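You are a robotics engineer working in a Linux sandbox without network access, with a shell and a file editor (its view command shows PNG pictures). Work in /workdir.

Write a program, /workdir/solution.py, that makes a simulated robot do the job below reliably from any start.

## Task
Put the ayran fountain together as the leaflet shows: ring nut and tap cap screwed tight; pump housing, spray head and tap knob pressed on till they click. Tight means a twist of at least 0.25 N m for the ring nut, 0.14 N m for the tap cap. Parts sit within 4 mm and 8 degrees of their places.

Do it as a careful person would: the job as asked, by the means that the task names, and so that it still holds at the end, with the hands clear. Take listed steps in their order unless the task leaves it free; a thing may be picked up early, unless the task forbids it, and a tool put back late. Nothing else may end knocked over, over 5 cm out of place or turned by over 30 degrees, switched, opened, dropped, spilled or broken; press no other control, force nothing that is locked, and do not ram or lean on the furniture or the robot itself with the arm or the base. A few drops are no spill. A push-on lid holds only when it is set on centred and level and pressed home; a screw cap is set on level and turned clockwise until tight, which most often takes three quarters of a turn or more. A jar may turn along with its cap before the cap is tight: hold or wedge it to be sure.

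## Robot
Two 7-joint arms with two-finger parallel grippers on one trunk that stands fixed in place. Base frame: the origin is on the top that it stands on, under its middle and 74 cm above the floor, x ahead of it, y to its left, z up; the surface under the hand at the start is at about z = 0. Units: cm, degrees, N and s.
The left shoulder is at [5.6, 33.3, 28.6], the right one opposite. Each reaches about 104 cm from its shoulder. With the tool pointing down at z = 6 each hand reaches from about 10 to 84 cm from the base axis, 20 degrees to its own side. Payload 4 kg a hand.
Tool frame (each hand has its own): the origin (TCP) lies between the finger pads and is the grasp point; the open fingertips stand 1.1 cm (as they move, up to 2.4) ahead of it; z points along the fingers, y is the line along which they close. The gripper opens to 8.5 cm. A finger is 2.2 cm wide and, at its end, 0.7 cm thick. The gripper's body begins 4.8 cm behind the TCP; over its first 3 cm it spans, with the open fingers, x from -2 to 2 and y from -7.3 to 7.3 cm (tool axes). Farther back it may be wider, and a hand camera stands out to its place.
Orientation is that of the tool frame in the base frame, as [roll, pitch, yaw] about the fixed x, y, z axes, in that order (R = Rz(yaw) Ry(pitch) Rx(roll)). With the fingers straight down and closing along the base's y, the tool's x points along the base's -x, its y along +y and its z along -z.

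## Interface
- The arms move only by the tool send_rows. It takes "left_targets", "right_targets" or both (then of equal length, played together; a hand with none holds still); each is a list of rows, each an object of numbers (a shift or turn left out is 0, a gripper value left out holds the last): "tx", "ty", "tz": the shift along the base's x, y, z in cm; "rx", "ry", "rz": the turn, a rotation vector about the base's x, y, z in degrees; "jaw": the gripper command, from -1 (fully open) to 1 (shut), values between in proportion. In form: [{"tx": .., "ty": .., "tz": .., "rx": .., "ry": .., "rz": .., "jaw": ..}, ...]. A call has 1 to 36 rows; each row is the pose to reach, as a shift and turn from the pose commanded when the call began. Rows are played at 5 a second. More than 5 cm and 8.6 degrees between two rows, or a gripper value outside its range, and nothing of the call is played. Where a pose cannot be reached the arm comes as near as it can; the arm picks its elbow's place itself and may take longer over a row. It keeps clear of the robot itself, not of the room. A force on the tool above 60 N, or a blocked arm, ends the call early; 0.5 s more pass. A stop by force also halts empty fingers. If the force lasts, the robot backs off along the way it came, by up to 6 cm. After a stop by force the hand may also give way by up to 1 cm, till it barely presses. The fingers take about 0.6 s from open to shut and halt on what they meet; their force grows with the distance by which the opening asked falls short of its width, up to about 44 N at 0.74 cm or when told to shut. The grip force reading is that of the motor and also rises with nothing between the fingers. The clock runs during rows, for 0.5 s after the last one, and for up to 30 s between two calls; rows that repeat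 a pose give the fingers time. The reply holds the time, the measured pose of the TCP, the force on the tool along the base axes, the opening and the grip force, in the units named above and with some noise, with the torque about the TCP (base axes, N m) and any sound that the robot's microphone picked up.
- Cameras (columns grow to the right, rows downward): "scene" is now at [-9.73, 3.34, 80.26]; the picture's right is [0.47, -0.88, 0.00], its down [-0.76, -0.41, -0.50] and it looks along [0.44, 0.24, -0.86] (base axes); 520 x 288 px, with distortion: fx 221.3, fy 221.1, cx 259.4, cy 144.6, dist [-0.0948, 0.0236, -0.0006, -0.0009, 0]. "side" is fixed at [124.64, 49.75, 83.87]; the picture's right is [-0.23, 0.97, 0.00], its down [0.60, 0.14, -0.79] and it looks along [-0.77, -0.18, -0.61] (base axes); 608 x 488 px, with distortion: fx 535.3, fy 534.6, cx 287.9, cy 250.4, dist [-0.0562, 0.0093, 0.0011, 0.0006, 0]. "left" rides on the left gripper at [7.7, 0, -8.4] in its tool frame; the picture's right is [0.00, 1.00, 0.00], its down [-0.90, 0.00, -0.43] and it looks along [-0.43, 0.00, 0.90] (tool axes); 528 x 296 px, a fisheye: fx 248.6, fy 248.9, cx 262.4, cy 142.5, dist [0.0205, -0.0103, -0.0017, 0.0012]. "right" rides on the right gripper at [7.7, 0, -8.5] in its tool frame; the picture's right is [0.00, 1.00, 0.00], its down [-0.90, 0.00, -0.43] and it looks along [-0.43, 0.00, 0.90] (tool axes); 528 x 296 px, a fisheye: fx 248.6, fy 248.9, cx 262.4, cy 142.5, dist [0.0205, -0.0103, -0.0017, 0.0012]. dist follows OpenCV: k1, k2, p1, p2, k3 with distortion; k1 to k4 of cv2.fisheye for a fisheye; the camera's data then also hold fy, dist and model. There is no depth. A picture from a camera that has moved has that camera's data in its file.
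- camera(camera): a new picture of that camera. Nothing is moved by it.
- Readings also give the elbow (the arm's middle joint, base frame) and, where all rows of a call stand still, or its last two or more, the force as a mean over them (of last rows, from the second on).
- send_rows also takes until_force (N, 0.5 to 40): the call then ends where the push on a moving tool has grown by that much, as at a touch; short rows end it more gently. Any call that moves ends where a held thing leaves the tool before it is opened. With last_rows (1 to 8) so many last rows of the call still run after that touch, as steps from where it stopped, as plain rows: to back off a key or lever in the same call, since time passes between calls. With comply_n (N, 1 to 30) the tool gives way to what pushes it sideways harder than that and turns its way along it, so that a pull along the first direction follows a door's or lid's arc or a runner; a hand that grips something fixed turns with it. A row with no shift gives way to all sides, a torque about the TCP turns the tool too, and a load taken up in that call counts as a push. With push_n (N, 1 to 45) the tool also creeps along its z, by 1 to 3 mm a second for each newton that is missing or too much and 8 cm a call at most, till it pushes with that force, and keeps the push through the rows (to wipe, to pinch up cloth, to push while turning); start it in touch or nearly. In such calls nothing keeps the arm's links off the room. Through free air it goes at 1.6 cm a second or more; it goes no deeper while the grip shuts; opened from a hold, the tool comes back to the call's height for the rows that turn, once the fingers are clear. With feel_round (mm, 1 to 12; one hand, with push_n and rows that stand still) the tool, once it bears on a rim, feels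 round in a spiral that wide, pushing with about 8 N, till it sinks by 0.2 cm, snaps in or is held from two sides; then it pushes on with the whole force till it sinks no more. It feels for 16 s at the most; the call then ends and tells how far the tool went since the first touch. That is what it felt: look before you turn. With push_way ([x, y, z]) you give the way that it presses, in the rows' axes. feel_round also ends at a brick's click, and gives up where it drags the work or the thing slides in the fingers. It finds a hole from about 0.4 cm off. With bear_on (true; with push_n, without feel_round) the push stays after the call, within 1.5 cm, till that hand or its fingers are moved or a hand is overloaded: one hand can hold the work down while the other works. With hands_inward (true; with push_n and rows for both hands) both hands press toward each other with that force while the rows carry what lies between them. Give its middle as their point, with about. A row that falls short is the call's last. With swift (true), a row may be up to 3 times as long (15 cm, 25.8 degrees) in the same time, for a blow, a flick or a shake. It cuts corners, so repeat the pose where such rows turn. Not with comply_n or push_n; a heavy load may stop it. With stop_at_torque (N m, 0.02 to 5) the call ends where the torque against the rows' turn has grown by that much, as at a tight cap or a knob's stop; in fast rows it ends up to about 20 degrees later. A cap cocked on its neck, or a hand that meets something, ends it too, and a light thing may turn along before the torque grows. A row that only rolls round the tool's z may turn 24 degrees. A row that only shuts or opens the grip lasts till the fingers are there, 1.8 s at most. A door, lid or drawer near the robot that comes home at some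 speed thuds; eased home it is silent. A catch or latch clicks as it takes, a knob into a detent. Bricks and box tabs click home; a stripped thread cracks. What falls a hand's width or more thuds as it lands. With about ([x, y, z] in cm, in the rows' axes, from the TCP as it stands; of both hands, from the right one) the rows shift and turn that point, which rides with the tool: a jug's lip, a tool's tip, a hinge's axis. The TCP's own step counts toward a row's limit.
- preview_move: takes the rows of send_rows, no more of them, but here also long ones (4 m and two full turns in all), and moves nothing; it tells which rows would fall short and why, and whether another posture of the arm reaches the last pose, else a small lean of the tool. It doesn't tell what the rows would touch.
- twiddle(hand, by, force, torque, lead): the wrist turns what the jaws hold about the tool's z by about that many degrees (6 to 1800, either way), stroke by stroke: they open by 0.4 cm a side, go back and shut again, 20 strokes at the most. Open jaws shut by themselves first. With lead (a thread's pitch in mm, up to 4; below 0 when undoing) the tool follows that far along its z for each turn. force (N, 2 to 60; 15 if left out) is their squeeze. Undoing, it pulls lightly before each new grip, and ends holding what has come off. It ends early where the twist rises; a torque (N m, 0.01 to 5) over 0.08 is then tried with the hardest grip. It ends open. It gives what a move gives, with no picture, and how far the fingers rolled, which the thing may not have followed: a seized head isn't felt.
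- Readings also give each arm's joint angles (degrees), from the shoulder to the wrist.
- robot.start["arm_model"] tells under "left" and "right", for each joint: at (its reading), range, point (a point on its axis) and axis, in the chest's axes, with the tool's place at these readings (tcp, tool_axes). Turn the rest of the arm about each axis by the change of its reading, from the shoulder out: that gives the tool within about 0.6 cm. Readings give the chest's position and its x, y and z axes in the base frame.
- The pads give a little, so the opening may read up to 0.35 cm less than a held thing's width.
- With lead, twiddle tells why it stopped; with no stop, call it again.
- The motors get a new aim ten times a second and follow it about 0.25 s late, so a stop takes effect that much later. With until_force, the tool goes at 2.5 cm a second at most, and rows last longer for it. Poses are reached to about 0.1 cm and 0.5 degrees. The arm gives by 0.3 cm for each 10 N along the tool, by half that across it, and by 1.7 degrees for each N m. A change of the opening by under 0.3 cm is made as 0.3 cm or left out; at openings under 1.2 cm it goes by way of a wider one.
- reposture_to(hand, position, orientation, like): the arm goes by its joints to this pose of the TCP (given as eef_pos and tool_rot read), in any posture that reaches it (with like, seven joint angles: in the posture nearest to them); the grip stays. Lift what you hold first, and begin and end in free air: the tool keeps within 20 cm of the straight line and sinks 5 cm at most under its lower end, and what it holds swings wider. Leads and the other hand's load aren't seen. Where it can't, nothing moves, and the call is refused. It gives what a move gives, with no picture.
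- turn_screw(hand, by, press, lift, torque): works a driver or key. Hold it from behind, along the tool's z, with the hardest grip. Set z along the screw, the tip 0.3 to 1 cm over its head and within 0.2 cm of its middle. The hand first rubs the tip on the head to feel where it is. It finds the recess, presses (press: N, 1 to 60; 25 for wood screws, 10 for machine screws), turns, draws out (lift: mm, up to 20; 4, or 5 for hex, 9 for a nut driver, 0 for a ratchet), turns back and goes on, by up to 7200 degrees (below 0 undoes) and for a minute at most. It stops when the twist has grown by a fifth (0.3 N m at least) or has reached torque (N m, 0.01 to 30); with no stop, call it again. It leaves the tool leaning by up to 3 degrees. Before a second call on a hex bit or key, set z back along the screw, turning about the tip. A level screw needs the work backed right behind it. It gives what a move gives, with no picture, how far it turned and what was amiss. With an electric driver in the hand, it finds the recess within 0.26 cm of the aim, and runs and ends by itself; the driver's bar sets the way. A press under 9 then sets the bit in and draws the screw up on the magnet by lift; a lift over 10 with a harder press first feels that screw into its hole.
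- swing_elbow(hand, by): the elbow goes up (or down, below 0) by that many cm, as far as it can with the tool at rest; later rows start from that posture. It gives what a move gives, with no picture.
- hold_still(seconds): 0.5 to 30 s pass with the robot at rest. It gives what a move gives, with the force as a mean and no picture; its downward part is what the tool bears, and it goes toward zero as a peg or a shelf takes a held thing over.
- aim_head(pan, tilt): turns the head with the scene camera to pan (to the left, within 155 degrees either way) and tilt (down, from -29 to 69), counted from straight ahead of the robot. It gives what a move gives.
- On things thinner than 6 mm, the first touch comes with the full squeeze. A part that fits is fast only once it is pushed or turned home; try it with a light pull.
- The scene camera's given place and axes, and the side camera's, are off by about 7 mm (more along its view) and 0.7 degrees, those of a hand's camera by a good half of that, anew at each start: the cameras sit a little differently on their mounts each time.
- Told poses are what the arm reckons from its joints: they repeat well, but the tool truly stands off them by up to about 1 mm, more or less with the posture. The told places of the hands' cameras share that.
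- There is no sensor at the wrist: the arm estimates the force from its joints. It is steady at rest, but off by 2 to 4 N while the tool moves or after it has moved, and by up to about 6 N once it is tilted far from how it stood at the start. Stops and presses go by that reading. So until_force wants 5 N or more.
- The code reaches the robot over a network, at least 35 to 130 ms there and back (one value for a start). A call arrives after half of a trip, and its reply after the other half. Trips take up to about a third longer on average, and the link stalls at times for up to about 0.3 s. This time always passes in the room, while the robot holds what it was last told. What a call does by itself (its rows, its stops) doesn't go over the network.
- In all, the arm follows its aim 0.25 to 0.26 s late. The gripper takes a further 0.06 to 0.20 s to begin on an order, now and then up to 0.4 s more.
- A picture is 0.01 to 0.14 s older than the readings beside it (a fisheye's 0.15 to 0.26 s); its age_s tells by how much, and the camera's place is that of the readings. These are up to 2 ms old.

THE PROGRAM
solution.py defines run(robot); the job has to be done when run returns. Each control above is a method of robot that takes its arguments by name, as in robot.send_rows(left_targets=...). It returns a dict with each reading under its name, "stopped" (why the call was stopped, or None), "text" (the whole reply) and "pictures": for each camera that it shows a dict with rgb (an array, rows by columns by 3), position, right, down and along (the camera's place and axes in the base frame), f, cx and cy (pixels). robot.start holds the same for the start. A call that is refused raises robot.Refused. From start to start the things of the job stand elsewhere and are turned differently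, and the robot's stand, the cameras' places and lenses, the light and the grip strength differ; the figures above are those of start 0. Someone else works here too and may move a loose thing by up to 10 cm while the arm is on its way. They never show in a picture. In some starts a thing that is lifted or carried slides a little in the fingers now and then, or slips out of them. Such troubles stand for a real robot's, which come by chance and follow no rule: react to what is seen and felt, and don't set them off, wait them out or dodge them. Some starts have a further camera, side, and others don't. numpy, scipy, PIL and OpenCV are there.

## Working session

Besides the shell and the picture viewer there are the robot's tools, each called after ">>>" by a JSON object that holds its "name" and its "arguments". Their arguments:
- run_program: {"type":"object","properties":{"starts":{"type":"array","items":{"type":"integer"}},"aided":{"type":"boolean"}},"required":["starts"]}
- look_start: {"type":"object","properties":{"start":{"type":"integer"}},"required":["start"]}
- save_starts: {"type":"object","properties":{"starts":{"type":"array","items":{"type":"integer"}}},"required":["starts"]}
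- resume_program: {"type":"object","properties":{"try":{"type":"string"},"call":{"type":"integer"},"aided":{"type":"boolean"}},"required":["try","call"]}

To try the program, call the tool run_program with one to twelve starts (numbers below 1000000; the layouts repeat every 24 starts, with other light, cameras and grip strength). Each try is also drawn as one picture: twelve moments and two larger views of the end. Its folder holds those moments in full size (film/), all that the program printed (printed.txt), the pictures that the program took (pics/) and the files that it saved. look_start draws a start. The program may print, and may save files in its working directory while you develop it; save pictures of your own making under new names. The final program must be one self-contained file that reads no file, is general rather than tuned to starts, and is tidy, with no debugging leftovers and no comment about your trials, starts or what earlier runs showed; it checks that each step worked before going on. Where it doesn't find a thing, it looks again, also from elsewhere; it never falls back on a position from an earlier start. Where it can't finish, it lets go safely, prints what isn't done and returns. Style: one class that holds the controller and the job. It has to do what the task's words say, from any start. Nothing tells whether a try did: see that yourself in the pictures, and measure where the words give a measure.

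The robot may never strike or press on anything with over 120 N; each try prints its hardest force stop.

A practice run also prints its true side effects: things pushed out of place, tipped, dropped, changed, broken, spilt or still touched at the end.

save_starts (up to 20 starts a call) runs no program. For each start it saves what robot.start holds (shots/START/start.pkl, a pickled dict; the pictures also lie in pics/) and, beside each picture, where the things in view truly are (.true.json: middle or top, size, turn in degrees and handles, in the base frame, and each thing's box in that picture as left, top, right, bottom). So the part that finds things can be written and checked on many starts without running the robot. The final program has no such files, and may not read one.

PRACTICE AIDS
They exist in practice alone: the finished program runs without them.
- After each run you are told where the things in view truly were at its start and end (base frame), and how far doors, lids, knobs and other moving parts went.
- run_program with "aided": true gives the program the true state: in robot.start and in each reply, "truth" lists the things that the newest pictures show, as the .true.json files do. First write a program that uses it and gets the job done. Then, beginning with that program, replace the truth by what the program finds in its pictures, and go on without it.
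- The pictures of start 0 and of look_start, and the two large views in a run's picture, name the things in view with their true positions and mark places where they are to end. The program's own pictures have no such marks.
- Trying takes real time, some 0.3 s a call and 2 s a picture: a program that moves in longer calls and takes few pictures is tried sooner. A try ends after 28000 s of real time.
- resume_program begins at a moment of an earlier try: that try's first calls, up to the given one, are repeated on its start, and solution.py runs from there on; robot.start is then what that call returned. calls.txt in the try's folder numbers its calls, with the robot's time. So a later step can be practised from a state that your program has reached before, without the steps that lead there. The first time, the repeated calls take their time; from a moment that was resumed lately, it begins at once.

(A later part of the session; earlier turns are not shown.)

```bash
cd /workdir; wc -l src/*; cat src/a_head.py
```

```text
  366 src/a_head.py
   19 src/b_class.py
  131 src/c_vision.py
  200 src/d_find.py
  111 src/e_motion.py
  462 src/f_job.py
    4 src/g_run.py
 1293 total
"""Puts the ayran fountain together, guided by the camera on the left hand.

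Lengths are in cm, angles in degrees. A pose is a 4 x 4 matrix. A thing's own frame has its origin
in the middle of its foot, z up and x the way it faces. A hand's frame has its origin at the TCP,
z up along the arm and its camera towards -x. A stance is a pose as [x, y, z, yaw, pitch, roll].
"""
from collections import namedtuple
from functools import cache
from itertools import islice, product
from types import SimpleNamespace

import cv2
import numpy as np
from scipy.optimize import least_squares
from scipy.spatial.transform import Rotation

UP = np.array([0.0, 0.0, 1.0])
SIDES = {'left': 1, 'right': -1}
SHOULDER, UPPER_ARM, FOREARM, WRIST = np.array([6.0, 33.0, 28.6]), 42.1, 31.4, 30.95
WIDE, FINGER = 8.5, 2.2
PARKED = (48, -30, 44), -120  # where the right hand waits
CLEAR = 15.0  # the height at which the hands cross the table, in case something has been moved
ATTEMPTS = 8

# Shapes are made of upright solids. "edges" names the lines that a picture shows of a solid:
# t and b the edges of its top and bottom, r its rims and s its sides where they are part of the
# shape's contour; with f they count only from afar.
Solid = namedtuple('Solid', 'z0 z1 r0 r1 wall x y half_x half_y edges')


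def drum(z0, z1, r0, r1=None, wall=0.0, at=(0.0, 0.0), edges='trs'):
    return Solid(z0, z1, r0, r0 if r1 is None else r1, wall, *at, 0.0, 0.0, edges)


def box(z0, z1, size, wall=0.0, at=(0.0, 0.0), edges='t'):
    return Solid(z0, z1, 0.0, 0.0, wall, *at, size[0] / 2, size[1] / 2, edges)


TAP = TRAY_SEAT = 14.8
SHAPES = {
    'fountain': [box(0, 1.2, (28, 19), at=(4.5, 0)), box(1.2, 2.0, (6.6, 10), wall=0.4, at=(TRAY_SEAT, 0), edges=''),
                 box(11.5, 13, (3.8, 3), at=(10.5, 0), edges=''), box(13, 16.55, (1.3, 3), at=(11.75, 0), edges=''),
                 drum(1.2, 13.2, 8.9, edges=''), drum(13.2, 13.6, 7.36, edges='t'), drum(13.2, 14.25, 8.57, wall=1.21, edges='t'),
                 drum(13.5, 16.6, 2.3, edges=''), drum(16.6, 16.85, 2.3, 2.1, edges='t'), drum(16.85, 18.7, 0.3, edges='')],
    'block': [*[drum(2.6, 2.7, 0.95, at=(0, y), edges='t') for y in (-2.8, 2.8)], box(0, 2.7, (5, 11))],
    'tray': [box(0, 0.3, (5.6, 9), edges='b'), box(0, 2.2, (5.6, 9), wall=0.3)],
    'grid': [box(0, 0.4, (4.5, 7.3), edges='tf'), box(0, 0.4, (4.5, 8.1), edges='b'),
             *[box(0, 2, (4.5, 0.4), at=(0, y), edges='ts') for y in (-3.85, 3.85)]],
    'gasket': [drum(0, 0.75, 2.88, wall=0.43)],
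    'basin': [drum(0, 0.15, 7.5, wall=5.05, edges='t'), box(0.5, 2, (5.5, 1.4), at=(11, 0), edges=''),
              *[box(4.6, 5.6, (3.9, 2.6), at=(0, y)) for y in (-11.5, 11.5)],
              drum(0, 5.7, 1.2, wall=0.47, at=(TAP, 0)), drum(0, 6, 7.7, 10.65, wall=0.38, edges='t')],
    'nut': [drum(0, 1.45, 2.9, wall=0.51)],
    'impeller': [drum(0, 0.3, 1.9, edges='tbrs'), drum(0.3, 1.65, 0.72, wall=0.42, edges='t')],
    'housing': [drum(0, 3.0, 2.7, wall=0.45, edges='brs'), drum(2.6, 3.0, 2.7, edges='t'), drum(3.0, 5.25, 1.25, wall=0.42)],
    'riser': [drum(3.6, 4.0, 1.3), drum(0, 10.5, 0.8, wall=0.2)],
    'dish': [drum(0, 0.3, 3.3, edges='t'), drum(0, 1.4, 3.4, 4.58, wall=0.3), drum(0.3, 3.35, 1.3, wall=0.48)],
    'head': [drum(0, 1.2, 1.2, wall=0.37, edges='brs'), drum(1.2, 1.95, 2.0, edges='tbrs'), drum(1.95, 2.7, 2.0, 0.8, edges='rs')],
    'piston': [drum(0, 3.2, 0.7), drum(3.2, 8.2, 0.4)],
    'cap': [drum(0, 1.55, 1.59, wall=0.33, edges='brs'), drum(1.25, 1.55, 1.59, wall=1.13, edges='tb')],
    'knob': [drum(0, 1.8, 1.15, 1.2, wall=0.68, edges='brs'), drum(1.8, 2.1, 1.2, 1.0, edges='rs'), drum(2.1, 2.4, 1.0, 0.6, edges='rs')],
}
ROBOT = [drum(0, 12, 5), drum(12, 80, 2.5), *[drum(*size, at=(6, y)) for size in ((0, 22, 5.2), (22, 36, 7)) for y in (-33, 33)]]
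LEAFLET = [Solid(0, 27, 10, 0, 0, -45, 65, 30, 25, '')]  # the room kept free for it behind the hindmost part
# After how many degrees a thing looks the same again, and the step in which its turn is searched for.
TURNS = {'fountain': (360, 3), 'basin': (360, 4), 'block': (180, 6), 'tray': (180, 6), 'grid': (180, 6)}

# A thing seen from above: a ring of its colour at a height, from "hole" to "inner", and none of it beyond "outer".
Blot = namedtuple('Blot', 'colour height hole inner outer')
BLOTS = {
    'fountain': Blot('dark', 14.2, 7.4, 8.5, 9.0), 'basin': Blot('copper', 4.0, 0, 9.0, 11.5),
    'block': Blot('wood', 2.0, 0, 2.6, 6.2), 'tray': Blot('blue', 1.2, 0, 2.8, 5.3),
    'dish': Blot('copper', 1.0, 0, 4.0, 5.0), 'gasket': Blot('red', 0.4, 2.3, 3.0, 3.3),
    'impeller': Blot('blue', 0.5, 0, 1.7, 2.3), 'housing': Blot('white', 2.8, 0, 2.3, 3.6),
    'cap': Blot('gold', 1.0, 0, 1.5, 2.0), 'head': Blot('gold', 1.7, 0, 1.8, 2.4),
    'nut': Blot('dark', 0.75, 2.2, 3.0, 3.4), 'knob': Blot('dark', 1.2, 0, 1.1, 1.7),
    'grid': Blot('striped', 0.4, 0, 2.2, 4.9), 'riser': Blot('shiny', 1.2, 0, 1.5, 5.5), 'piston': Blot('white', 0.7, 0, 1.2, 4.4),
}
HUES = {'red': (4, 14), 'copper': (45, 8), 'wood': (62, 6), 'gold': (84, 12), 'blue': (225, 20)}

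# How a part is taken: the fingertips' height over its foot, how far off its middle they pinch a wall,
# the opening beforehand, the width then held, and how far the hand may lean.
Grip = namedtuple('Grip', 'height aside opening width lean')
GRIPS = {
    'tray': Grip(1.5, 4.35, 1.8, 0.3, 25), 'grid': Grip(0.9, 3.87, 1.8, 0.4, 25), 'gasket': Grip(0.2, 2.54, 2.0, 0.65, 0),
    'basin': Grip(3.4, 11.9, 6.0, 4.0, 0), 'nut': Grip(0.35, 0, 7.2, 5.88, 16), 'impeller': Grip(0.12, 0, 5.2, 3.77, 24),
    'housing': Grip(3.2, 0, 4.2, 2.47, 25), 'riser': Grip(7.6, 0, 3.2, 1.61, 40), 'dish': Grip(1.3, 0, 4.0, 2.57, 30),
    'head': Grip(0.7, 0, 5.4, 4.0, 40), 'piston': Grip(6.0, 0, 2.4, 0.84, 40), 'cap': Grip(0.3, 0, 4.6, 3.19, 0),
    'knob': Grip(0.4, 0, 3.8, 2.4, 15),
}
# The leaflet's steps: what a part goes onto, and its foot's height where it meets that, where the hand
# leaves it, and where it is home. Fingertips that far apart then feel for it at that height over its foot.
Step = namedtuple('Step', 'onto entry rest home apart felt')
STEPS = {
    'tray': Step('fountain', 2.0, 1.2, 1.2, None, None), 'grid': Step('tray', 3.4, 2.6, 2.6, None, None),
    'gasket': Step('fountain', 16.85, 16.65, 13.5, 5.0, 0.75), 'basin': Step('fountain', 18.7, 14.3, 14.3, None, None),
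    'nut': Step('fountain', 16.85, 15.3, 14.7, 5.0, 1.5), 'impeller': Step('fountain', 18.7, 16.9, 16.9, 1.0, 1.65),
    'housing': Step('fountain', 18.7, 16.45, 16.3, 3.2, 3.0), 'riser': Step('housing', 21.55, 19.35, 19.35, 0.5, 10.5),
    'dish': Step('riser', 29.85, 23.35, 23.35, 2.0, 3.35), 'head': Step('riser', 29.85, 29.3, 28.6, 0.5, 2.7),
    'piston': Step('basin', 20.05, 19.7, 14.9, 0.0, 8.15), 'cap': Step('piston', 23.05, 19.4, 18.9, 1.6, 1.6),
    'knob': Step('piston', 23.05, 22.05, 21.9, 0.0, 2.35),
}
# A part that has fallen: the tilt at which it lies on its side, its width then, and the places along it where it is taken.
Fall = namedtuple('Fall', 'tilt width places')
FALLS = {
    'tray': Fall(90, 5.6, (1.1,)), 'grid': Fall(90, 4.55, (0.6,)), 'nut': Fall(90, 5.88, (0.75,)),
    'impeller': Fall(103, 3.77, (0.4,)), 'housing': Fall(90, 5.4, (1.5,)), 'riser': Fall(94, 1.61, (5.8, 7.5, 9.2)),
    'head': Fall(90, 4.0, (1.5,)), 'piston': Fall(90, 0.84, (5.2, 7.0)), 'cap': Fall(90, 3.19, (0.8,)), 'knob': Fall(90, 2.4, (1.0,)),
}
RODS = ('riser', 'piston')  # they stand only in the drying block
AHEAD = {'tray': TRAY_SEAT, 'piston': TAP}  # how far ahead of the middle of what it goes onto a part sits
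GUIDED = ('basin', 'nut', 'impeller', 'riser', 'dish')  # nothing can stop them in the last cm before they rest
SCREWS = {'nut': (0.5, 30, 1.0), 'cap': (0.3, 25, 1.67)}  # twist in N m, squeeze in N, pitch in mm
CLICKS = ('housing', 'head', 'knob')
PUSHES, CLICK_PUSHES = (12, 14, 20, 30, 40), (25, 33, 40, 40)

# Rounds of [x, y, yaw] from which the left hand looks over the table.
SURVEYS = (((35, 76, -90), (35, 48, -90), (35, 22, -90), (35, -10, -90), (35, -8, -270), (35, 18, -270), (35, 44, -270), (35, 62, -270)),
           ((24, 78, -180), (42, 70, -180), (50, 45, -180), (30, 50, -180), (48, 15, -180), (24, 8, -180), (30, -14, -180)))
CELL = 0.4
TABLE = np.stack(np.meshgrid(np.arange(-6, 66, CELL), np.arange(-46, 100, CELL), [0.0]), -1)[:, :, 0]


def heading(angle):
    angle = np.radians(angle)
    return np.stack([np.cos(angle), np.sin(angle), 0 * angle], -1)


def pose(position=(0, 0, 0), yaw=0.0, pitch=0.0, roll=0.0):
    """A pose, or a stack of them where any of the arguments is a list."""
    turns = np.stack(np.broadcast_arrays(yaw, pitch, roll), -1)
    result = np.tile(np.eye(4), np.broadcast_shapes(turns.shape[:-1], np.shape(position)[:-1]) + (1, 1))
    result[..., :3, :3] = Rotation.from_euler('ZYX', turns, degrees=True).as_matrix()
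    result[..., :3, 3] = position
    return result


HOLES = pose([(0, 2.8, 0.5), (0, -2.8, 0.5)])  # where rods stand in the drying block


def angles(frame):
    return Rotation.from_matrix(frame[:3, :3]).as_euler('ZYX', degrees=True)


def into_base(frame, points):
    return np.asarray(points) @ frame[:3, :3].T + frame[:3, 3]


def into_frame(frame, points):
    return (np.asarray(points) - frame[:3, 3]) @ frame[:3, :3]


def tip_reach(width):
    """How far the fingertips stand ahead of the TCP at this opening."""
    return np.sqrt(5.75 ** 2 - (width / 2 - 0.565) ** 2) - 3.3


def hand_spheres(width):
    """Rows of [x, y, z, radius] that cover a hand at this opening."""
    tip, pad = -tip_reach(width), width / 2
    finger = [(x, pad + 0.35, tip + z, 0.38) for x in (-0.75, 0, 0.75) for z in (0.38, 1.0, 1.6, 2.2)]
    finger += [(x, pad + 0.9, tip + z, 0.45) for x in (-0.4, 0.4) for z in (1.1, 2.0)]
    finger += [(x, pad + y, tip + z, r) for x in (-0.6, 0.6) for y, z, r in ((0.6, 3.1, 0.65), (1.0, 4.0, 0.9))]
    finger += [(x, y, z, r) for x in (-0.7, 0.7)
               for y, z, r in ((pad + 1.9, tip + 5.3, 1.3), (pad / 2 + 3.6, tip / 2 + 6.4, 1.4), (5.4, 8.2, 1.5))]
    body = [(0, y, 7.2, 2.4) for y in (-2, 2)] + [(0, 0, 11.5, 4.2), (-8.3, 0, 9.7, 2), (-6, 0, 13, 2.5), (3.5, 0, 10.3, 2.4)]
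    body += [(0, 0, z, 4.8) for z in (15, 19, 23, 27, 31)]
    return np.array(finger + [(x, -y, z, r) for x, y, z, r in finger] + body)


def gap(solids, points):
    """Distance from points, in a shape's own frame, to that shape; below 0 inside it."""
    nearest = np.full(points.shape[:-1], np.inf)
    for s in solids:
        x, y, z = abs(points[..., 0] - s.x) - s.half_x, abs(points[..., 1] - s.y) - s.half_y, points[..., 2]
        side = np.hypot(np.maximum(x, 0), np.maximum(y, 0)) + np.minimum(np.maximum(x, y), 0)
        side -= np.interp(z, (s.z0, s.z1), (s.r0, s.r1))
        if s.wall:
            side = np.maximum(side, -side - s.wall)
        over = np.maximum(s.z0 - z, z - s.z1)
        nearest = np.minimum(nearest, np.hypot(np.maximum(side, 0), np.maximum(over, 0)) + np.minimum(np.maximum(side, over), 0))
    return nearest


def line(start, end, spacing):
    """Rows of [point, tangent] along a straight edge."""
    step = np.subtract(end, start)
    length = np.linalg.norm(step)
    count = max(int(length / spacing), 1)
    return np.c_[start + np.outer((np.arange(count) + 0.5) / count, step), np.tile(step / length, (count, 1))]


def corners(s, z, inset=0.0):
    return [s.x, s.y, z] + np.array([(1, 1, 0), (-1, 1, 0), (-1, -1, 0), (1, -1, 0)]) * [s.half_x - inset, s.half_y - inset, 0]


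def rim(s, z, inset, spacing):
    """Rows of [point, tangent] round a solid at a height, that far inside its skin."""
    if s.half_x:
        ends = corners(s, z, inset)
        return np.vstack([line(ends[i - 1], ends[i], spacing) for i in range(4)])
    radius = np.interp(z, (s.z0, s.z1), (s.r0, s.r1)) - inset
    turn = np.linspace(0, 360, int(np.clip(2 * np.pi * radius / spacing, 12, 96)), endpoint=False)
    return np.c_[[s.x, s.y, z] + radius * heading(turn), heading(turn + 90)]


def sides(s, eye):
    """The ends of the upright lines along which an eye may see a solid end."""
    if s.half_x:
        return zip(corners(s, s.z0), corners(s, s.z1))
    away = eye[:2] - (s.x, s.y)
    grazing = (s.r0 - (s.r0 - s.r1) / (s.z1 - s.z0) * (eye[2] - s.z0)) / (np.linalg.norm(away) + 1e-6)
    if abs(grazing) >= 1:
        return []
    outward = heading(np.degrees(np.arctan2(away[1], away[0]) + np.arccos(grazing) * np.array([-1, 1])))
    return zip([s.x, s.y, s.z0] + s.r0 * outward, [s.x, s.y, s.z1] + s.r1 * outward)


def outline(solids, eye, spacing):
    """Rows of [point, tangent] along the edges that an eye sees of a shape, in its own frame."""
    creases, contours = [np.empty((0, 6))], [np.empty((0, 6))]
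    for s in solids:
        if 'f' in s.edges and spacing < 0.4:
            continue
        underside = 'b' in s.edges and eye[2] < s.z0
        for inset in {0.0, s.wall}:
            if 't' in s.edges:
                creases.append(rim(s, s.z1, inset, spacing))
            if underside:
                creases.append(rim(s, s.z0, inset, spacing))
            if 'r' in s.edges:
                contours += [rim(s, z, inset, spacing) for z in [s.z0] * (not underside) + [s.z1] * ('t' not in s.edges)]
        if 's' in s.edges:
            contours += [line(foot, top, 1.5 * spacing) for foot, top in sides(s, eye)]
    creases, contours = np.vstack(creases), np.vstack(contours)
    contours = contours[unhidden(solids, contours[:, :3], 2 * contours[:, :3] - eye)]
    edges = np.vstack([creases, contours])
    return edges[unhidden(solids, edges[:, :3], eye)]


def unhidden(solids, points, eye):
    """Whether the sight from each point to the eye is free of a shape."""
    rays = eye - points
    rays = rays / np.linalg.norm(rays, axis=-1, keepdims=True)
    steps = np.linspace(0.25, 4.5, 36) ** 2
    return gap(solids, points[:, None] + rays[:, None] * steps[:, None]).min(-1) > -0.012


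@cache
def skin(name):
    """Points spread over a thing's outside."""
    return np.vstack([rim(s, z, 0, 2.5)[:, :3] for s in SHAPES[name] for z in np.linspace(s.z0, s.z1, 2 + int((s.z1 - s.z0) / 3))])


@cache
def resting(name, tilt):
    """The pose of a thing that lies at this tilt on the table, with its middle over the origin and its top towards x."""
    frame = pose(pitch=tilt) @ pose(yaw=90)
    return pose((-middle_of(name, frame)[0], 0, -into_base(frame, skin(name))[:, 2].min())) @ frame


def rests_of(name):
    """The tilts at which a thing can rest on the table by itself."""
    return (0, FALLS[name].tilt, 180) if name in FALLS else (0,)


def tilt_of(frame):
    return np.degrees(np.arccos(np.clip(frame[2, 2], -1, 1)))


def top_of(name, frame):
    return into_base(frame, skin(name))[:, 2].max()


def apart(frame, other):
    return np.linalg.norm((frame - other)[:3, 3])


def middle_of(name, frame):
    return into_base(frame, top_of(name, np.eye(4)) / 2 * UP)


def alike(name, frame, other):
    """Whether two poses of a thing are much the same, apart from a turn about its own z."""
    return np.linalg.norm(middle_of(name, frame) - middle_of(name, other)) < 0.45 and frame[:3, 2] @ other[:3, 2] > np.cos(np.radians(6))


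def righting_holds(name, tilt, aim):
    """Poses of a hand, in a fallen part's frame, in which it can take the part at one tilt and leave it at another."""
    fall, rests, holds = FALLS[name], (resting(name, tilt), resting(name, aim)), []
    reach = tip_reach(fall.width)
    for place, way, lean in product(fall.places, (1, -1), (-10, 0, 5, 9, 13, 20)):
        hand = pose(into_base(rests[0], place * UP), 90 - 90 * way, lean + way * (tilt - aim) / 2)
        hold = np.linalg.inv(rests[0]) @ hand @ pose((reach - 0.9) * UP)
        for rest in rests:
            lowest = into_base(rest @ hold, [(x, 0, -reach) for x in (-FINGER / 2, FINGER / 2)])[:, 2].min()
            hold = pose(max(0.15 - lowest, 0) * rest[2, :3]) @ hold
        holds.append(hold)
    return np.array(holds)


def joints(hands, side):
    """The arm's joint angles, with the elbow up, at poses of its hand."""
    sign = SIDES[side]
    x, y, z = (hands[..., :3, 3] + WRIST * hands[..., :3, 2] - SHOULDER * [1, sign, 1]).T
    bend = np.arccos(np.clip((x * x + y * y + z * z - UPPER_ARM ** 2 - FOREARM ** 2) / (2 * UPPER_ARM * FOREARM), -1, 1))
    lift = np.arctan2(np.hypot(x, y), z) - np.arctan2(FOREARM * np.sin(bend), UPPER_ARM + FOREARM * np.cos(bend))
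    swing, lift, bend = np.degrees([np.arctan2(y, x), lift, bend])
    wrist = np.linalg.inv(pose(yaw=swing, pitch=lift + bend)) @ hands @ pose(pitch=180)
    roll, tilt, twist = Rotation.from_matrix(wrist[..., :3, :3]).as_euler('ZYZ', degrees=True).T
    return np.stack([-sign * swing, lift, 0 * lift, bend, sign * roll, tilt, sign * (twist % 360 - 180)], -1)


def strain(hands, side):
    """How far poses of a hand take its arm towards the joints' limits; 0 where it is at ease."""
    swing, lift, _, bend, roll, tilt, twist = joints(hands, side).T
    elbow = SHOULDER[0] + UPPER_ARM * np.sin(np.radians(lift)) * np.cos(np.radians(swing))
    beyond = np.array([25 - bend, bend - 136, abs(roll) - 100, 20 - tilt, tilt - 106, abs(twist) - 145, -4 - elbow])
    return (np.maximum(beyond / 6, 0) ** 2).sum(0)


def stance(hand, side, arm=None):
    """A hand's pose as a stance whose yaw tells how far the wrist is wound."""
    arm = joints(hand, side) if arm is None else arm
    yaw, pitch, roll = angles(hand)
    wound = -SIDES[side] * (arm[0] + arm[6]) - 180
    return np.r_[hand[:3, 3], yaw + 360 * round((wound - yaw) / 360), pitch, roll]


def backed(place, distance):
    """A stance drawn back along its own z."""
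    return place + np.r_[distance * pose((0, 0, 0), *place[3:])[:3, 2], 0, 0, 0]


def arc(start, end, bulge, side):
    """Stances along which the wrist swings round the shoulder, farther out by a share on the way."""
    shares = np.linspace(0, 1, 25)
    places = start + np.outer(shares, end - start)
    wrists = places[:, :3] + WRIST * pose((0, 0, 0), *places[:, 3:].T)[:, :3, 2] - SHOULDER * [1, SIDES[side], 1]
    straight = wrists[:, 0] + 1j * wrists[:, 1]
    detour = straight[0] * (straight[-1] / straight[0]) ** shares * (1 + bulge * np.sin(np.pi * shares)) - straight
    places[:, :2] += np.c_[detour.real, detour.imag]
    return places


def paced(legs, step):
    """Poses along legs of stances, no more than step cm and 8 degrees apart."""
    places = []
    for leg in map(np.array, legs):
        change = np.diff(leg, axis=0)
        effort = np.maximum(np.linalg.norm(change[:, :3], axis=1) / step, np.linalg.norm(change[:, 3:], axis=1) / 8)
        effort = np.r_[0, np.cumsum(effort + 1e-9)]
        marks = np.linspace(0, effort[-1], 1 + int(np.ceil(effort[-1])))[1:]
        places.append(np.transpose([np.interp(marks, effort, column) for column in leg.T]))
    places = np.vstack(places)
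    return pose(places[:, :3], *places[:, 3:].T)


def sample(image, pixels):
    pixels = pixels.astype(np.float32)
    return cv2.remap(image, pixels[..., 0], pixels[..., 1], cv2.INTER_LINEAR)


def ramp(value, zero, one):
    return np.clip((value - zero) / (one - zero), 0, 1)
```

```bash
cd /workdir; cat src/b_class.py; cat src/c_vision.py
```

```text
class FountainJob:
    """The controller and the job. A step that fails raises a RuntimeError that says what went wrong."""

    def __init__(self, robot):
        self.robot = robot
        self.now = robot.start    # the latest readings
        self.heard = ''           # the sounds since the last part was taken
        self.mount = np.eye(4)    # how the left camera sits off its told place
        self.table = np.zeros(3)  # the table's colour, as in a view's light
        self.things = {}          # name: pose, of all that is not in the hand
        self.homes = []           # the points of the table at which the parts stood at the start
        self.hindmost = 0.0       # the x of the hindmost thing at the start
        self.placed = []          # the parts that are on the fountain
        self.held = None          # the gripped part: name, grip, the pose it came from, the hands' poses there, its pose in the left hand
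        self.dice = np.random.default_rng(0)  # varies the choice among equally good grips on a fallen part
        self.unsure = False       # whether something has gone wrong since things were last seen

    # ------------------------------------------------------------------ pictures

    def view_of(self, picture, hand, width):
        view = SimpleNamespace(hand=hand, camera=np.eye(4), lens=picture['dist'],
                               focal=np.array([picture['f'], picture['fy']]), middle=np.array([picture['cx'], picture['cy']]))
        view.camera[:3] = np.transpose([picture['right'], picture['down'], picture['along'], picture['position']])
        rgb = cv2.GaussianBlur(picture['rgb'].astype(np.float32), (0, 0), 0.5) + 8
        view.light = np.log(rgb)
        level = cv2.GaussianBlur(rgb.mean(2, keepdims=True), (0, 0), 5)[..., None] + 8
        dx, dy = (cv2.Sobel(rgb, cv2.CV_32F, *order, scale=1 / 8) / level for order in ((1, 0), (0, 1)))
        view.slopes = np.dstack([(dx * dx).mean(2), (dx * dy).mean(2), (dy * dy).mean(2)])
        rows, columns = np.indices(view.light.shape[:2])
        view.free = (np.hypot(columns - view.middle[0], rows - view.middle[1]) < 255).astype(np.float32)
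        view.free[[0, 1, -2, -1]] = 0
        spheres = hand_spheres(width)
        spheres = spheres[spheres[:, 2] < 6]
        centres = into_base(hand, spheres[:, :3])
        sizes = view.focal[0] * spheres[:, 3] / np.linalg.norm(centres - self.eye(view), axis=1)
        for pixel, size in zip(self.project(view, centres), sizes):
            cv2.circle(view.free, tuple(int(p) for p in pixel), int(size) + 3, 0, -1)
        return view

    def eye(self, view):
        return (view.camera @ self.mount)[:3, 3]

    def project(self, view, points, mount=None):
        """The fisheye picture's pixels of points in the base frame."""
        seen = into_frame(view.camera @ (self.mount if mount is None else mount), points)
        aside = np.hypot(seen[..., 0], seen[..., 1]) + 1e-9
        angle = np.arctan2(aside, seen[..., 2])
        spread = angle * np.polyval([*view.lens[3::-1], 1], np.minimum(angle, 1.3) ** 2) / aside
        return seen[..., :2] * spread[..., None] * view.focal + view.middle

    def in_sight(self, view, name, points):
        """Which points of a thing lie in a view, clear of the fingers and of the other things."""
        keep = sample(view.free, self.project(view, points)[None])[0] > 0.9 if len(points) else np.zeros(0, bool)
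        for other, place in [*self.things.items(), *([(self.held.name, view.hand @ self.held.grasp)] if self.held else [])]:
            if other != name and keep.any() and gap(SHAPES[other], into_frame(place, points)).min() < 12:
                keep[keep] = unhidden(SHAPES[other], into_frame(place, points[keep]), into_frame(place, self.eye(view)))
        return keep

    def edges_in(self, view, name, frame, solids=None):
        """A thing's edges that a view should show: points in its own frame, pixels, and normals in the picture."""
        eye = into_frame(frame, self.eye(view))
        solids = solids or SHAPES[name]
        edges = outline(solids, eye, np.linalg.norm(eye - solids[-1].z1 * UP) / 70)
        points = into_base(frame, edges[:, :3])
        pixels = self.project(view, points)
        keep = self.in_sight(view, name, points)
        along = self.project(view, into_base(frame, edges[:, :3] + 0.01 * edges[:, 3:])) - pixels
        normals = along[:, ::-1] * [1, -1] / (np.linalg.norm(along, axis=1, keepdims=True) + 1e-9)
        return edges[keep, :3], pixels[keep], normals[keep]

    @staticmethod
    def contrast(view, pixels, normals):
        """How strongly the picture changes along the normals, and across them."""
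        xx, xy, yy = np.moveaxis(sample(view.slopes, pixels), -1, 0)
        x, y = normals[..., 0], normals[..., 1]
        along = np.maximum(xx * x * x + 2 * xy * x * y + yy * y * y, 0)
        return np.sqrt(along), np.sqrt(np.maximum(xx + yy - along, 0))

    def best_shift(self, view, pixels, normals, roam):
        """The shift, of up to roam pixels, that lays expected edges best on the picture's, and how well."""
        steps = np.linspace(-roam, roam, 2 * min(int(roam), 12) + 1)
        shifts = np.stack(np.meshgrid(steps, steps), -1).reshape(-1, 2)
        along, across = self.contrast(view, pixels[:, None] + shifts, normals[:, None])
        clear = np.maximum(along - across - 0.006, 0)
        scores = (clear / (clear + 0.04)).sum(0) / (len(pixels) + 10) * (1 - 0.1 * (shifts ** 2).sum(1) / roam ** 2)
        return shifts[scores.argmax()], scores.max()

    def nearest_edges(self, view, pixels, normals, reach):
        """For each expected edge point, how far along its normal the picture has an edge, and how clearly."""
        offsets = np.arange(-reach - 1, reach + 1.1, 0.5)
        along, across = self.contrast(view, pixels[:, None] + normals[:, None] * offsets[:, None], normals[:, None])
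        before, here, after = along[:, :-2], along[:, 1:-1], along[:, 2:]
        clear = np.maximum(here - across[:, 1:-1] - 0.006, 0)
        peaks = ((here >= before) & (here > after)) * clear / (clear + 0.025)
        best = np.arange(len(pixels)), (peaks * np.exp(-0.5 * (offsets[1:-1] / reach) ** 2)).argmax(1)
        nudge = (before - after)[best] / np.minimum((before - 2 * here + after)[best], -1e-9) / 4
        return offsets[1:-1][best[1]] + np.clip(nudge, -0.5, 0.5), peaks[best]

    def fit(self, name, views, placing, slack, roam=0.0, solids=None):
        """Lays a thing's edges on those in the views, which may be off by roam cm at first.

        placing(x, view) gives the thing's pose and the camera's mount for the unknowns x, which are expected
        to lie within slack of 0. Returns x and the share of the thing's edges that the views bear out.
        """
        x, slack, support = np.zeros(len(slack)), np.array(slack, float), 0.0
        for reach in (3.0, 2.5, 1.5, 1.5):
            matches = []
            for view in views:
                frame, mount = placing(x, view)
                points, _, normals = self.edges_in(view, name, frame, solids)
                if len(points) < 8:
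                    continue
                pixels = self.project(view, into_base(frame, points), mount)
                if roam:
                    scale = view.focal[0] / np.linalg.norm(self.eye(view) - into_base(frame, points.mean(0)))
                    pixels += self.best_shift(view, pixels, normals, roam * scale)[0]
                offsets, weights = self.nearest_edges(view, pixels, normals, reach)
                matches.append((view, points, normals, (pixels * normals).sum(1) + offsets, weights))
            if not matches:
                return x, 0.0

            def misses(trial):
                return np.concatenate([(self.project(view, into_base(frame, points), mount) * normals).sum(1) - found
                                       for view, points, normals, found, _ in matches for frame, mount in [placing(trial, view)]])

            weights = np.concatenate([match[-1] for match in matches])
            x = least_squares(lambda trial: np.r_[misses(trial) * weights, 0.3 * trial / slack], x, x_scale=slack,
                              loss='soft_l1' if roam else 'cauchy', f_scale=reach / 4, max_nfev=10).x
            support, roam = np.mean(ramp(weights, 0.1, 0.4) * ramp(abs(misses(x)), 1.6, 0.8)), 0.0
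        return x, support

    def settle(self, name, frame, views, roam=1.0, solids=None):
        """Where, near this pose and at its height, a thing stands in the views, and how well they bear it out."""
        def moved(x):
            return pose([x[0], x[1], 0]) @ frame @ pose(yaw=x[2] * (name in TURNS))
        x, support = self.fit(name, views, lambda x, view: (moved(x), self.mount), (2, 2, 10), roam, solids)
        return moved(x), support

    def calibrate(self, views):
        """Finds how the camera sits on the hand, and the fountain's place, from views all round the fountain."""
        fountain, mount = self.things['fountain'], self.mount

        def placing(x, view=None):
            return fountain @ pose([x[0], x[1], 0], x[2]), mount @ pose(x[3:6], *x[6:])
        x, support = self.fit('fountain', views, placing, (2, 2, 5, 0.5, 0.5, 0.5, 0.5, 0.5, 0.5), roam=1.6)
        self.things['fountain'], self.mount = placing(x)
        return support
```

```bash
cd /workdir; cat src/d_find.py
```

```text
    # ------------------------------------------------------------------ finding things

    def learn_table_colour(self, views):
        points = TABLE[40:-50:5, 45:-55:5]
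        lights = np.vstack([sample(view.light, pixels)[sample(view.free, pixels) > 0.9]
                            for view in views for pixels in [self.project(view, points)]])
        self.table = np.median(lights, 0)

    def likeness(self, view, colour):
        """How much each pixel looks like a colour, from 0 to 1."""
        light = view.light - self.table
        value, red, yellow = light.max(2), light[..., 0] - light[..., 1], light[..., 1] - light[..., 2]
        chroma = np.hypot(red, yellow)
        if colour in HUES:
            hue, leeway = HUES[colour]
            off = abs((np.degrees(np.arctan2(yellow, red)) - hue + 180) % 360 - 180)
            return ramp(chroma, 0.15, 0.33) * ramp(off, leeway + 6, leeway)
        if colour == 'striped':
            busy = cv2.blur(np.sqrt(view.slopes[..., 0] + view.slopes[..., 2]), (3, 3))
            return ramp(chroma, 0.3, 0.15) * ramp(cv2.morphologyEx(busy, cv2.MORPH_OPEN, np.ones((9, 9))), 0.012, 0.04)
        if colour == 'shiny':
            disc = cv2.getStructuringElement(cv2.MORPH_ELLIPSE, (int(2.8 * view.focal[0] / self.eye(view)[2]) | 1,) * 2)
            return ramp(chroma, 0.35, 0.2) * ramp(cv2.morphologyEx(light.mean(2), cv2.MORPH_TOPHAT, disc), 0.05, 0.3)
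        return ramp(chroma, 0.35, 0.2) * (ramp(value, 0.2, 0.55) if colour == 'white' else ramp(value, 0.15, -0.6))

    def spots(self, name, views):
        """Places at a thing's level that have its colour and size, the likeliest first, with their scores."""
        blot, places = BLOTS[name], TABLE + (STEPS[name].home if name in self.placed else 0) * UP
        reach = int((blot.outer + 1.2) / CELL)
        radius = CELL * np.hypot(*np.mgrid[-reach:reach + 1, -reach:reach + 1])
        inside = (radius >= blot.hole) & (radius <= blot.inner)
        around = (radius < blot.hole - 0.4) | ((radius >= blot.outer) & (radius <= blot.outer + 1.2))
        total, weight = 0.0, 0.0
        for view in views:
            points = places + blot.height * UP
            pixels, rays = self.project(view, points), self.eye(view) - points
            free = sample(view.free, pixels)
            match = sample(self.likeness(view, blot.colour), pixels) * free
            (seen_in, seen_around), (hits_in, hits_around) = (
                [cv2.filter2D(image, -1, mask / mask.sum()) for mask in (inside, around)] for image in (free, match))
            worth = (seen_in > 0.6) * (seen_around > 0.3) * (rays[..., 2] / np.linalg.norm(rays, axis=-1)) ** 6
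            total += worth * (hits_in / (seen_in + 0.02) - hits_around / (seen_around + 0.02))
            weight += worth
        scores = total / (weight + 0.02)
        scores *= gap(LEAFLET, TABLE + [-self.hindmost, 0, 10]) > 0
        peaks = np.argwhere((scores == cv2.dilate(scores, np.ones((9, 9)))) & (scores > 0.12))
        return sorted(((places[row, column], scores[row, column]) for row, column in peaks), key=lambda spot: -spot[1])

    def best_views(self, name, frame, views, count):
        """The views that show most of a thing, and from near."""
        def worth(view):
            ray = self.eye(view) - frame[:3, 3]
            edges = outline(SHAPES[name], into_frame(frame, self.eye(view)), np.linalg.norm(ray) / 70)
            return len(self.edges_in(view, name, frame)[0]) / (len(edges) + 1) * (ray[2] / np.linalg.norm(ray)) ** 2
        rated = sorted(((worth(view), index) for index, view in enumerate(views)), reverse=True)
        return [views[index] for rating, index in rated[:count] if rating > 0.2]

    def lie(self, name, spot, views, tilts, loose=False):
        """The pose near a spot, at any turn and one of these tilts, that the views bear out best, and how well.

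        With loose the thing may also be on top of another, or lean on it at about such a tilt.
        """
        roam, column = 2.5 if name in RODS else 1.0, np.linspace(spot, spot + 4 * UP, 41)
        floors = [spot, *column[self.room(column, self.group(name)) < 0.01][-1:]] if loose else [spot]

        def match(frame):
            return sum(self.best_shift(view, pixels, normals, roam * view.focal[0] / np.linalg.norm(self.eye(view) - spot))[1]
                       for view in views[:2] for _, pixels, normals in [self.edges_in(view, name, frame)] if len(pixels))
        starts, fits = [], []
        for floor, tilt in product(floors, tilts):
            frames = pose(floor, np.arange(0, *(TURNS.get(name, (1, 1)) if tilt % 180 == 0 else (360, 20)))) @ resting(name, tilt)
            matches = np.array([match(frame) for frame in frames])
            peaks = np.flatnonzero(matches >= np.maximum(np.roll(matches, 1), np.roll(matches, -1)))
            peaks = peaks[np.argsort(-matches[peaks])[:4 if name == 'fountain' else 2]]
            starts += zip(matches[peaks], frames[peaks])
            fits += [self.refine(name, frame, views, roam, False) for frame in frames[peaks] if tilt in rests_of(name)]
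        if loose and name not in RODS:
            leaning = [self.refine(name, frame, views, roam, True) for _, frame in sorted(starts, key=lambda start: -start[0])[:8]]
            fits += [fit for fit in leaning if not any(alike(name, fit[1], other[1]) for other in fits)]
        self.note('      lie', [(round(tilt_of(fit[1])), round(float(middle_of(name, fit[1])[2]), 1), round(float(fit[2]), 2), round(fit[0])) for fit in sorted(fits, key=lambda f: f[0])[:-5:-1]])
        return max(fits, key=lambda fit: fit[0])[1:]

    def refine(self, name, frame, views, roam, leaning):
        """Fits a pose to the views, on its level or leaning any way. Returns the evidence for it, the pose and its support."""
        def moved(x):
            middle = middle_of(name, frame)
            return pose(middle + [x[0], x[1], x[3] if leaning else 0], x[2], *x[4:]) @ pose(-middle) @ frame
        for shift in (roam + 0.5, 0.5, 0.3)[:2 + leaning]:
            x, support = self.fit(name, views, lambda x, view: (moved(x), self.mount), (2, 2, 10, 1, 10, 10)[:3 + 3 * leaning], shift)
            frame = moved(x)
        points, count = into_base(frame, skin(name)), sum(len(self.edges_in(view, name, frame)[0]) for view in views)
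        afloat, sunk = min(self.room(points, self.group(name)).min(), points[:, 2].min()), -points[:, 2].min()
        doubt = 0.03 + 0.4 * max(afloat - 0.3, sunk - 0.2, 0) if leaning else 0
        return (support - doubt - 0.4) * count, frame, support * ramp(count, 0, 70)

    def lay(self, name, spot, views):
        """The pose near a spot in which a rod, flat or leaning, best covers a gleam in the views, and how well it does."""
        length, rest, tilts = top_of(name, np.eye(4)), FALLS[name].tilt, np.arange(50, 131)
        levels = [middle_of(name, resting(name, tilt))[2] for tilt in tilts]
        along, aside = np.mgrid[-0.8:length + 1:0.3, -2:2.1:0.2]
        inside = np.any([(along > s.z0) & (along < s.z1) & (abs(aside) < s.r0 - 0.05) for s in SHAPES[name]], 0)
        near = cv2.dilate(inside.astype(np.uint8), np.ones((7, 7))) > 0
        along, aside, inside = along[near, None] - length / 2, aside[near, None], inside[near]
        gleams = np.array([self.likeness(view, 'shiny') * view.free for view in views])

        def spread(x, view):  # x: rows of [x, y, yaw, tilt]
            middles, axes = np.c_[x[:, :2], np.interp(x[:, 3], tilts, levels)][:, None], pose(yaw=x[:, 2], pitch=x[:, 3])[:, None, :3, 2]
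            across = np.cross(axes, self.eye(view) - middles)
            return middles + along * axes + aside * across / np.linalg.norm(across, axis=-1, keepdims=True)

        def breed(x, seen, steps):
            weights = seen * np.where(inside, 1 / ((seen * inside).sum() + 30), -1 / ((seen * ~inside).sum() + 30))
            for step in steps:
                x[:, 3] = np.where(abs(x[:, 3] - rest) < 3 * step, rest, np.clip(x[:, 3], 50, 130))
                scores = sum(sample(gleam, self.project(view, spread(x, view))) @ weight for view, gleam, weight in zip(views, gleams, weights))
                scores -= 0.02 * (x[:, 3] != rest)
                best = x[np.argsort(-scores)[:10]]
                x = np.vstack([best, np.repeat(best, 25, 0) + self.dice.normal(0, step, (250, 4)) * [1, 1, 8, 10]])
            return scores.max(), x[:1]
        x = self.dice.normal([*spot[:2], 0, rest], [1.5, 1.5, 360, 10], (2500, 4))
        x = breed(x, np.ones((len(views), len(inside))), (0.8, 0.6, 0.4, 0.3))[1]
        seen = np.array([self.in_sight(view, name, spread(x, view)[0]) for view in views])
        ways = np.array([[1, 1, 1, 1], [1, 1, 1, -1]]) * x + [[0, 0, 0, 0], [0, 0, 180, 180]]
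        ways = [breed(np.array([way, [*way[:3], rest]]), seen, (0.4, 0.3, 0.2, 0.15, 0.1, 0.06, 0.04)) for way in ways]
        score, ((x, y, yaw, tilt),) = max(ways, key=lambda way: way[0])
        self.note('      lie', [(round(way[1][0, 3]), round(way[1][0, 2] % 360), round(float(way[0]), 3), 0) for way in ways])
        return pose((x, y, 0), yaw) @ resting(name, round(tilt)), score

    def search(self, name, views, last=None):
        """The poses at which the views seem to show a thing, the likeliest first.

        A lost thing is likelier near the point where it was last, and may have fallen over or onto another.
        """
        lost = last is not None
        skip = [*self.group(name), *(other for other in BLOTS if lost and BLOTS[other].colour != BLOTS[name].colour)]
        spots = [(score / (1 + np.linalg.norm(spot - last) / 20) if lost else score, spot) for spot, score in self.spots(name, views)
                 if self.room(spot + np.outer((0.5, 1.5, 5), UP), skip).min() > (0.2 if lost else 0.7 * BLOTS[name].inner)]
        spots, found = sorted(spots, key=lambda entry: -entry[0])[:10 if lost else 16], []
        for (score, spot), (next_score, _) in zip(spots, [*spots[1:], (0.04 if lost else 0.12, None)]):
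            shown = self.best_views(name, pose(spot), views, 3)
            if not shown:
                frame, support = None, 0.0
            elif name in RODS:
                frame, support = self.lay(name, spot, shown)
            else:
                frame, support = self.lie(name, spot, shown, rests_of(name) if lost else (0,))
            self.note('   cand', name, spot[:2].round(1), round(score, 2), round(support, 2))
            if support > (0.2 if lost else 0.35):
                found = sorted([*found, (score * support, frame)], key=lambda entry: entry[0])
            while found and found[-1][0] > next_score:
                yield found.pop()[1]

    def room(self, points, skip=()):
        """The distance from points to the robot's stand or the nearest of the known things."""
        gaps = [gap(SHAPES[name], into_frame(frame, points)) for name, frame in self.things.items() if name not in skip]
        return np.min([gap(ROBOT, points), *gaps], 0)

    def landmark(self):
        """The thing that shows best where the fountain stands."""
        return 'basin' if 'basin' in self.placed else 'fountain'

    def group(self, name):
        """A thing and all that moves with it."""
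        if name == self.landmark():
            return 'fountain', *self.placed
        return name, *(rod for rod in RODS if name == 'block' and rod in self.things and rod not in self.placed)

    def enter(self, name, frame):
        """Notes where a thing is now, with all that moves with it."""
        shift = frame @ np.linalg.inv(self.things.setdefault(name, frame))
        self.things.update({other: shift @ self.things[other] for other in self.group(name)})

    def stock_block(self, views):
        """Places the riser and the piston, which is the white one, in the drying block's holes."""
        holes = self.things['block'] @ HOLES
        stems = holes[:, None, :3, 3] + np.outer(np.linspace(3, 7.5, 10), UP)
        whiteness = sum((sample(self.likeness(view, 'white'), pixels) * sample(view.free, pixels)).mean(1)
                        for view in self.best_views('block', self.things['block'], views, 4) for pixels in [self.project(view, stems)])
        self.note('   whiteness', whiteness)
        for name, hole in zip(RODS, holes[np.argsort(whiteness)]):
            if name not in self.placed:
                self.things[name] = hole

    def find(self, names, views):
        """Enters those of these things that the views show upright on the table, and returns the others."""
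        missing = []
        for name in names:
            frame = self.things.get(name)
            frame = frame if frame is None else self.sighted(name, frame, self.best_views(name, frame, views, 3))
            frame = next(self.search(name, views), None) if frame is None else frame
            if frame is None:
                missing.append(name)
                continue
            self.enter(name, frame)
            if name == 'block':
                self.stock_block(views)
        return missing

    def note(self, *words):
        pass
```

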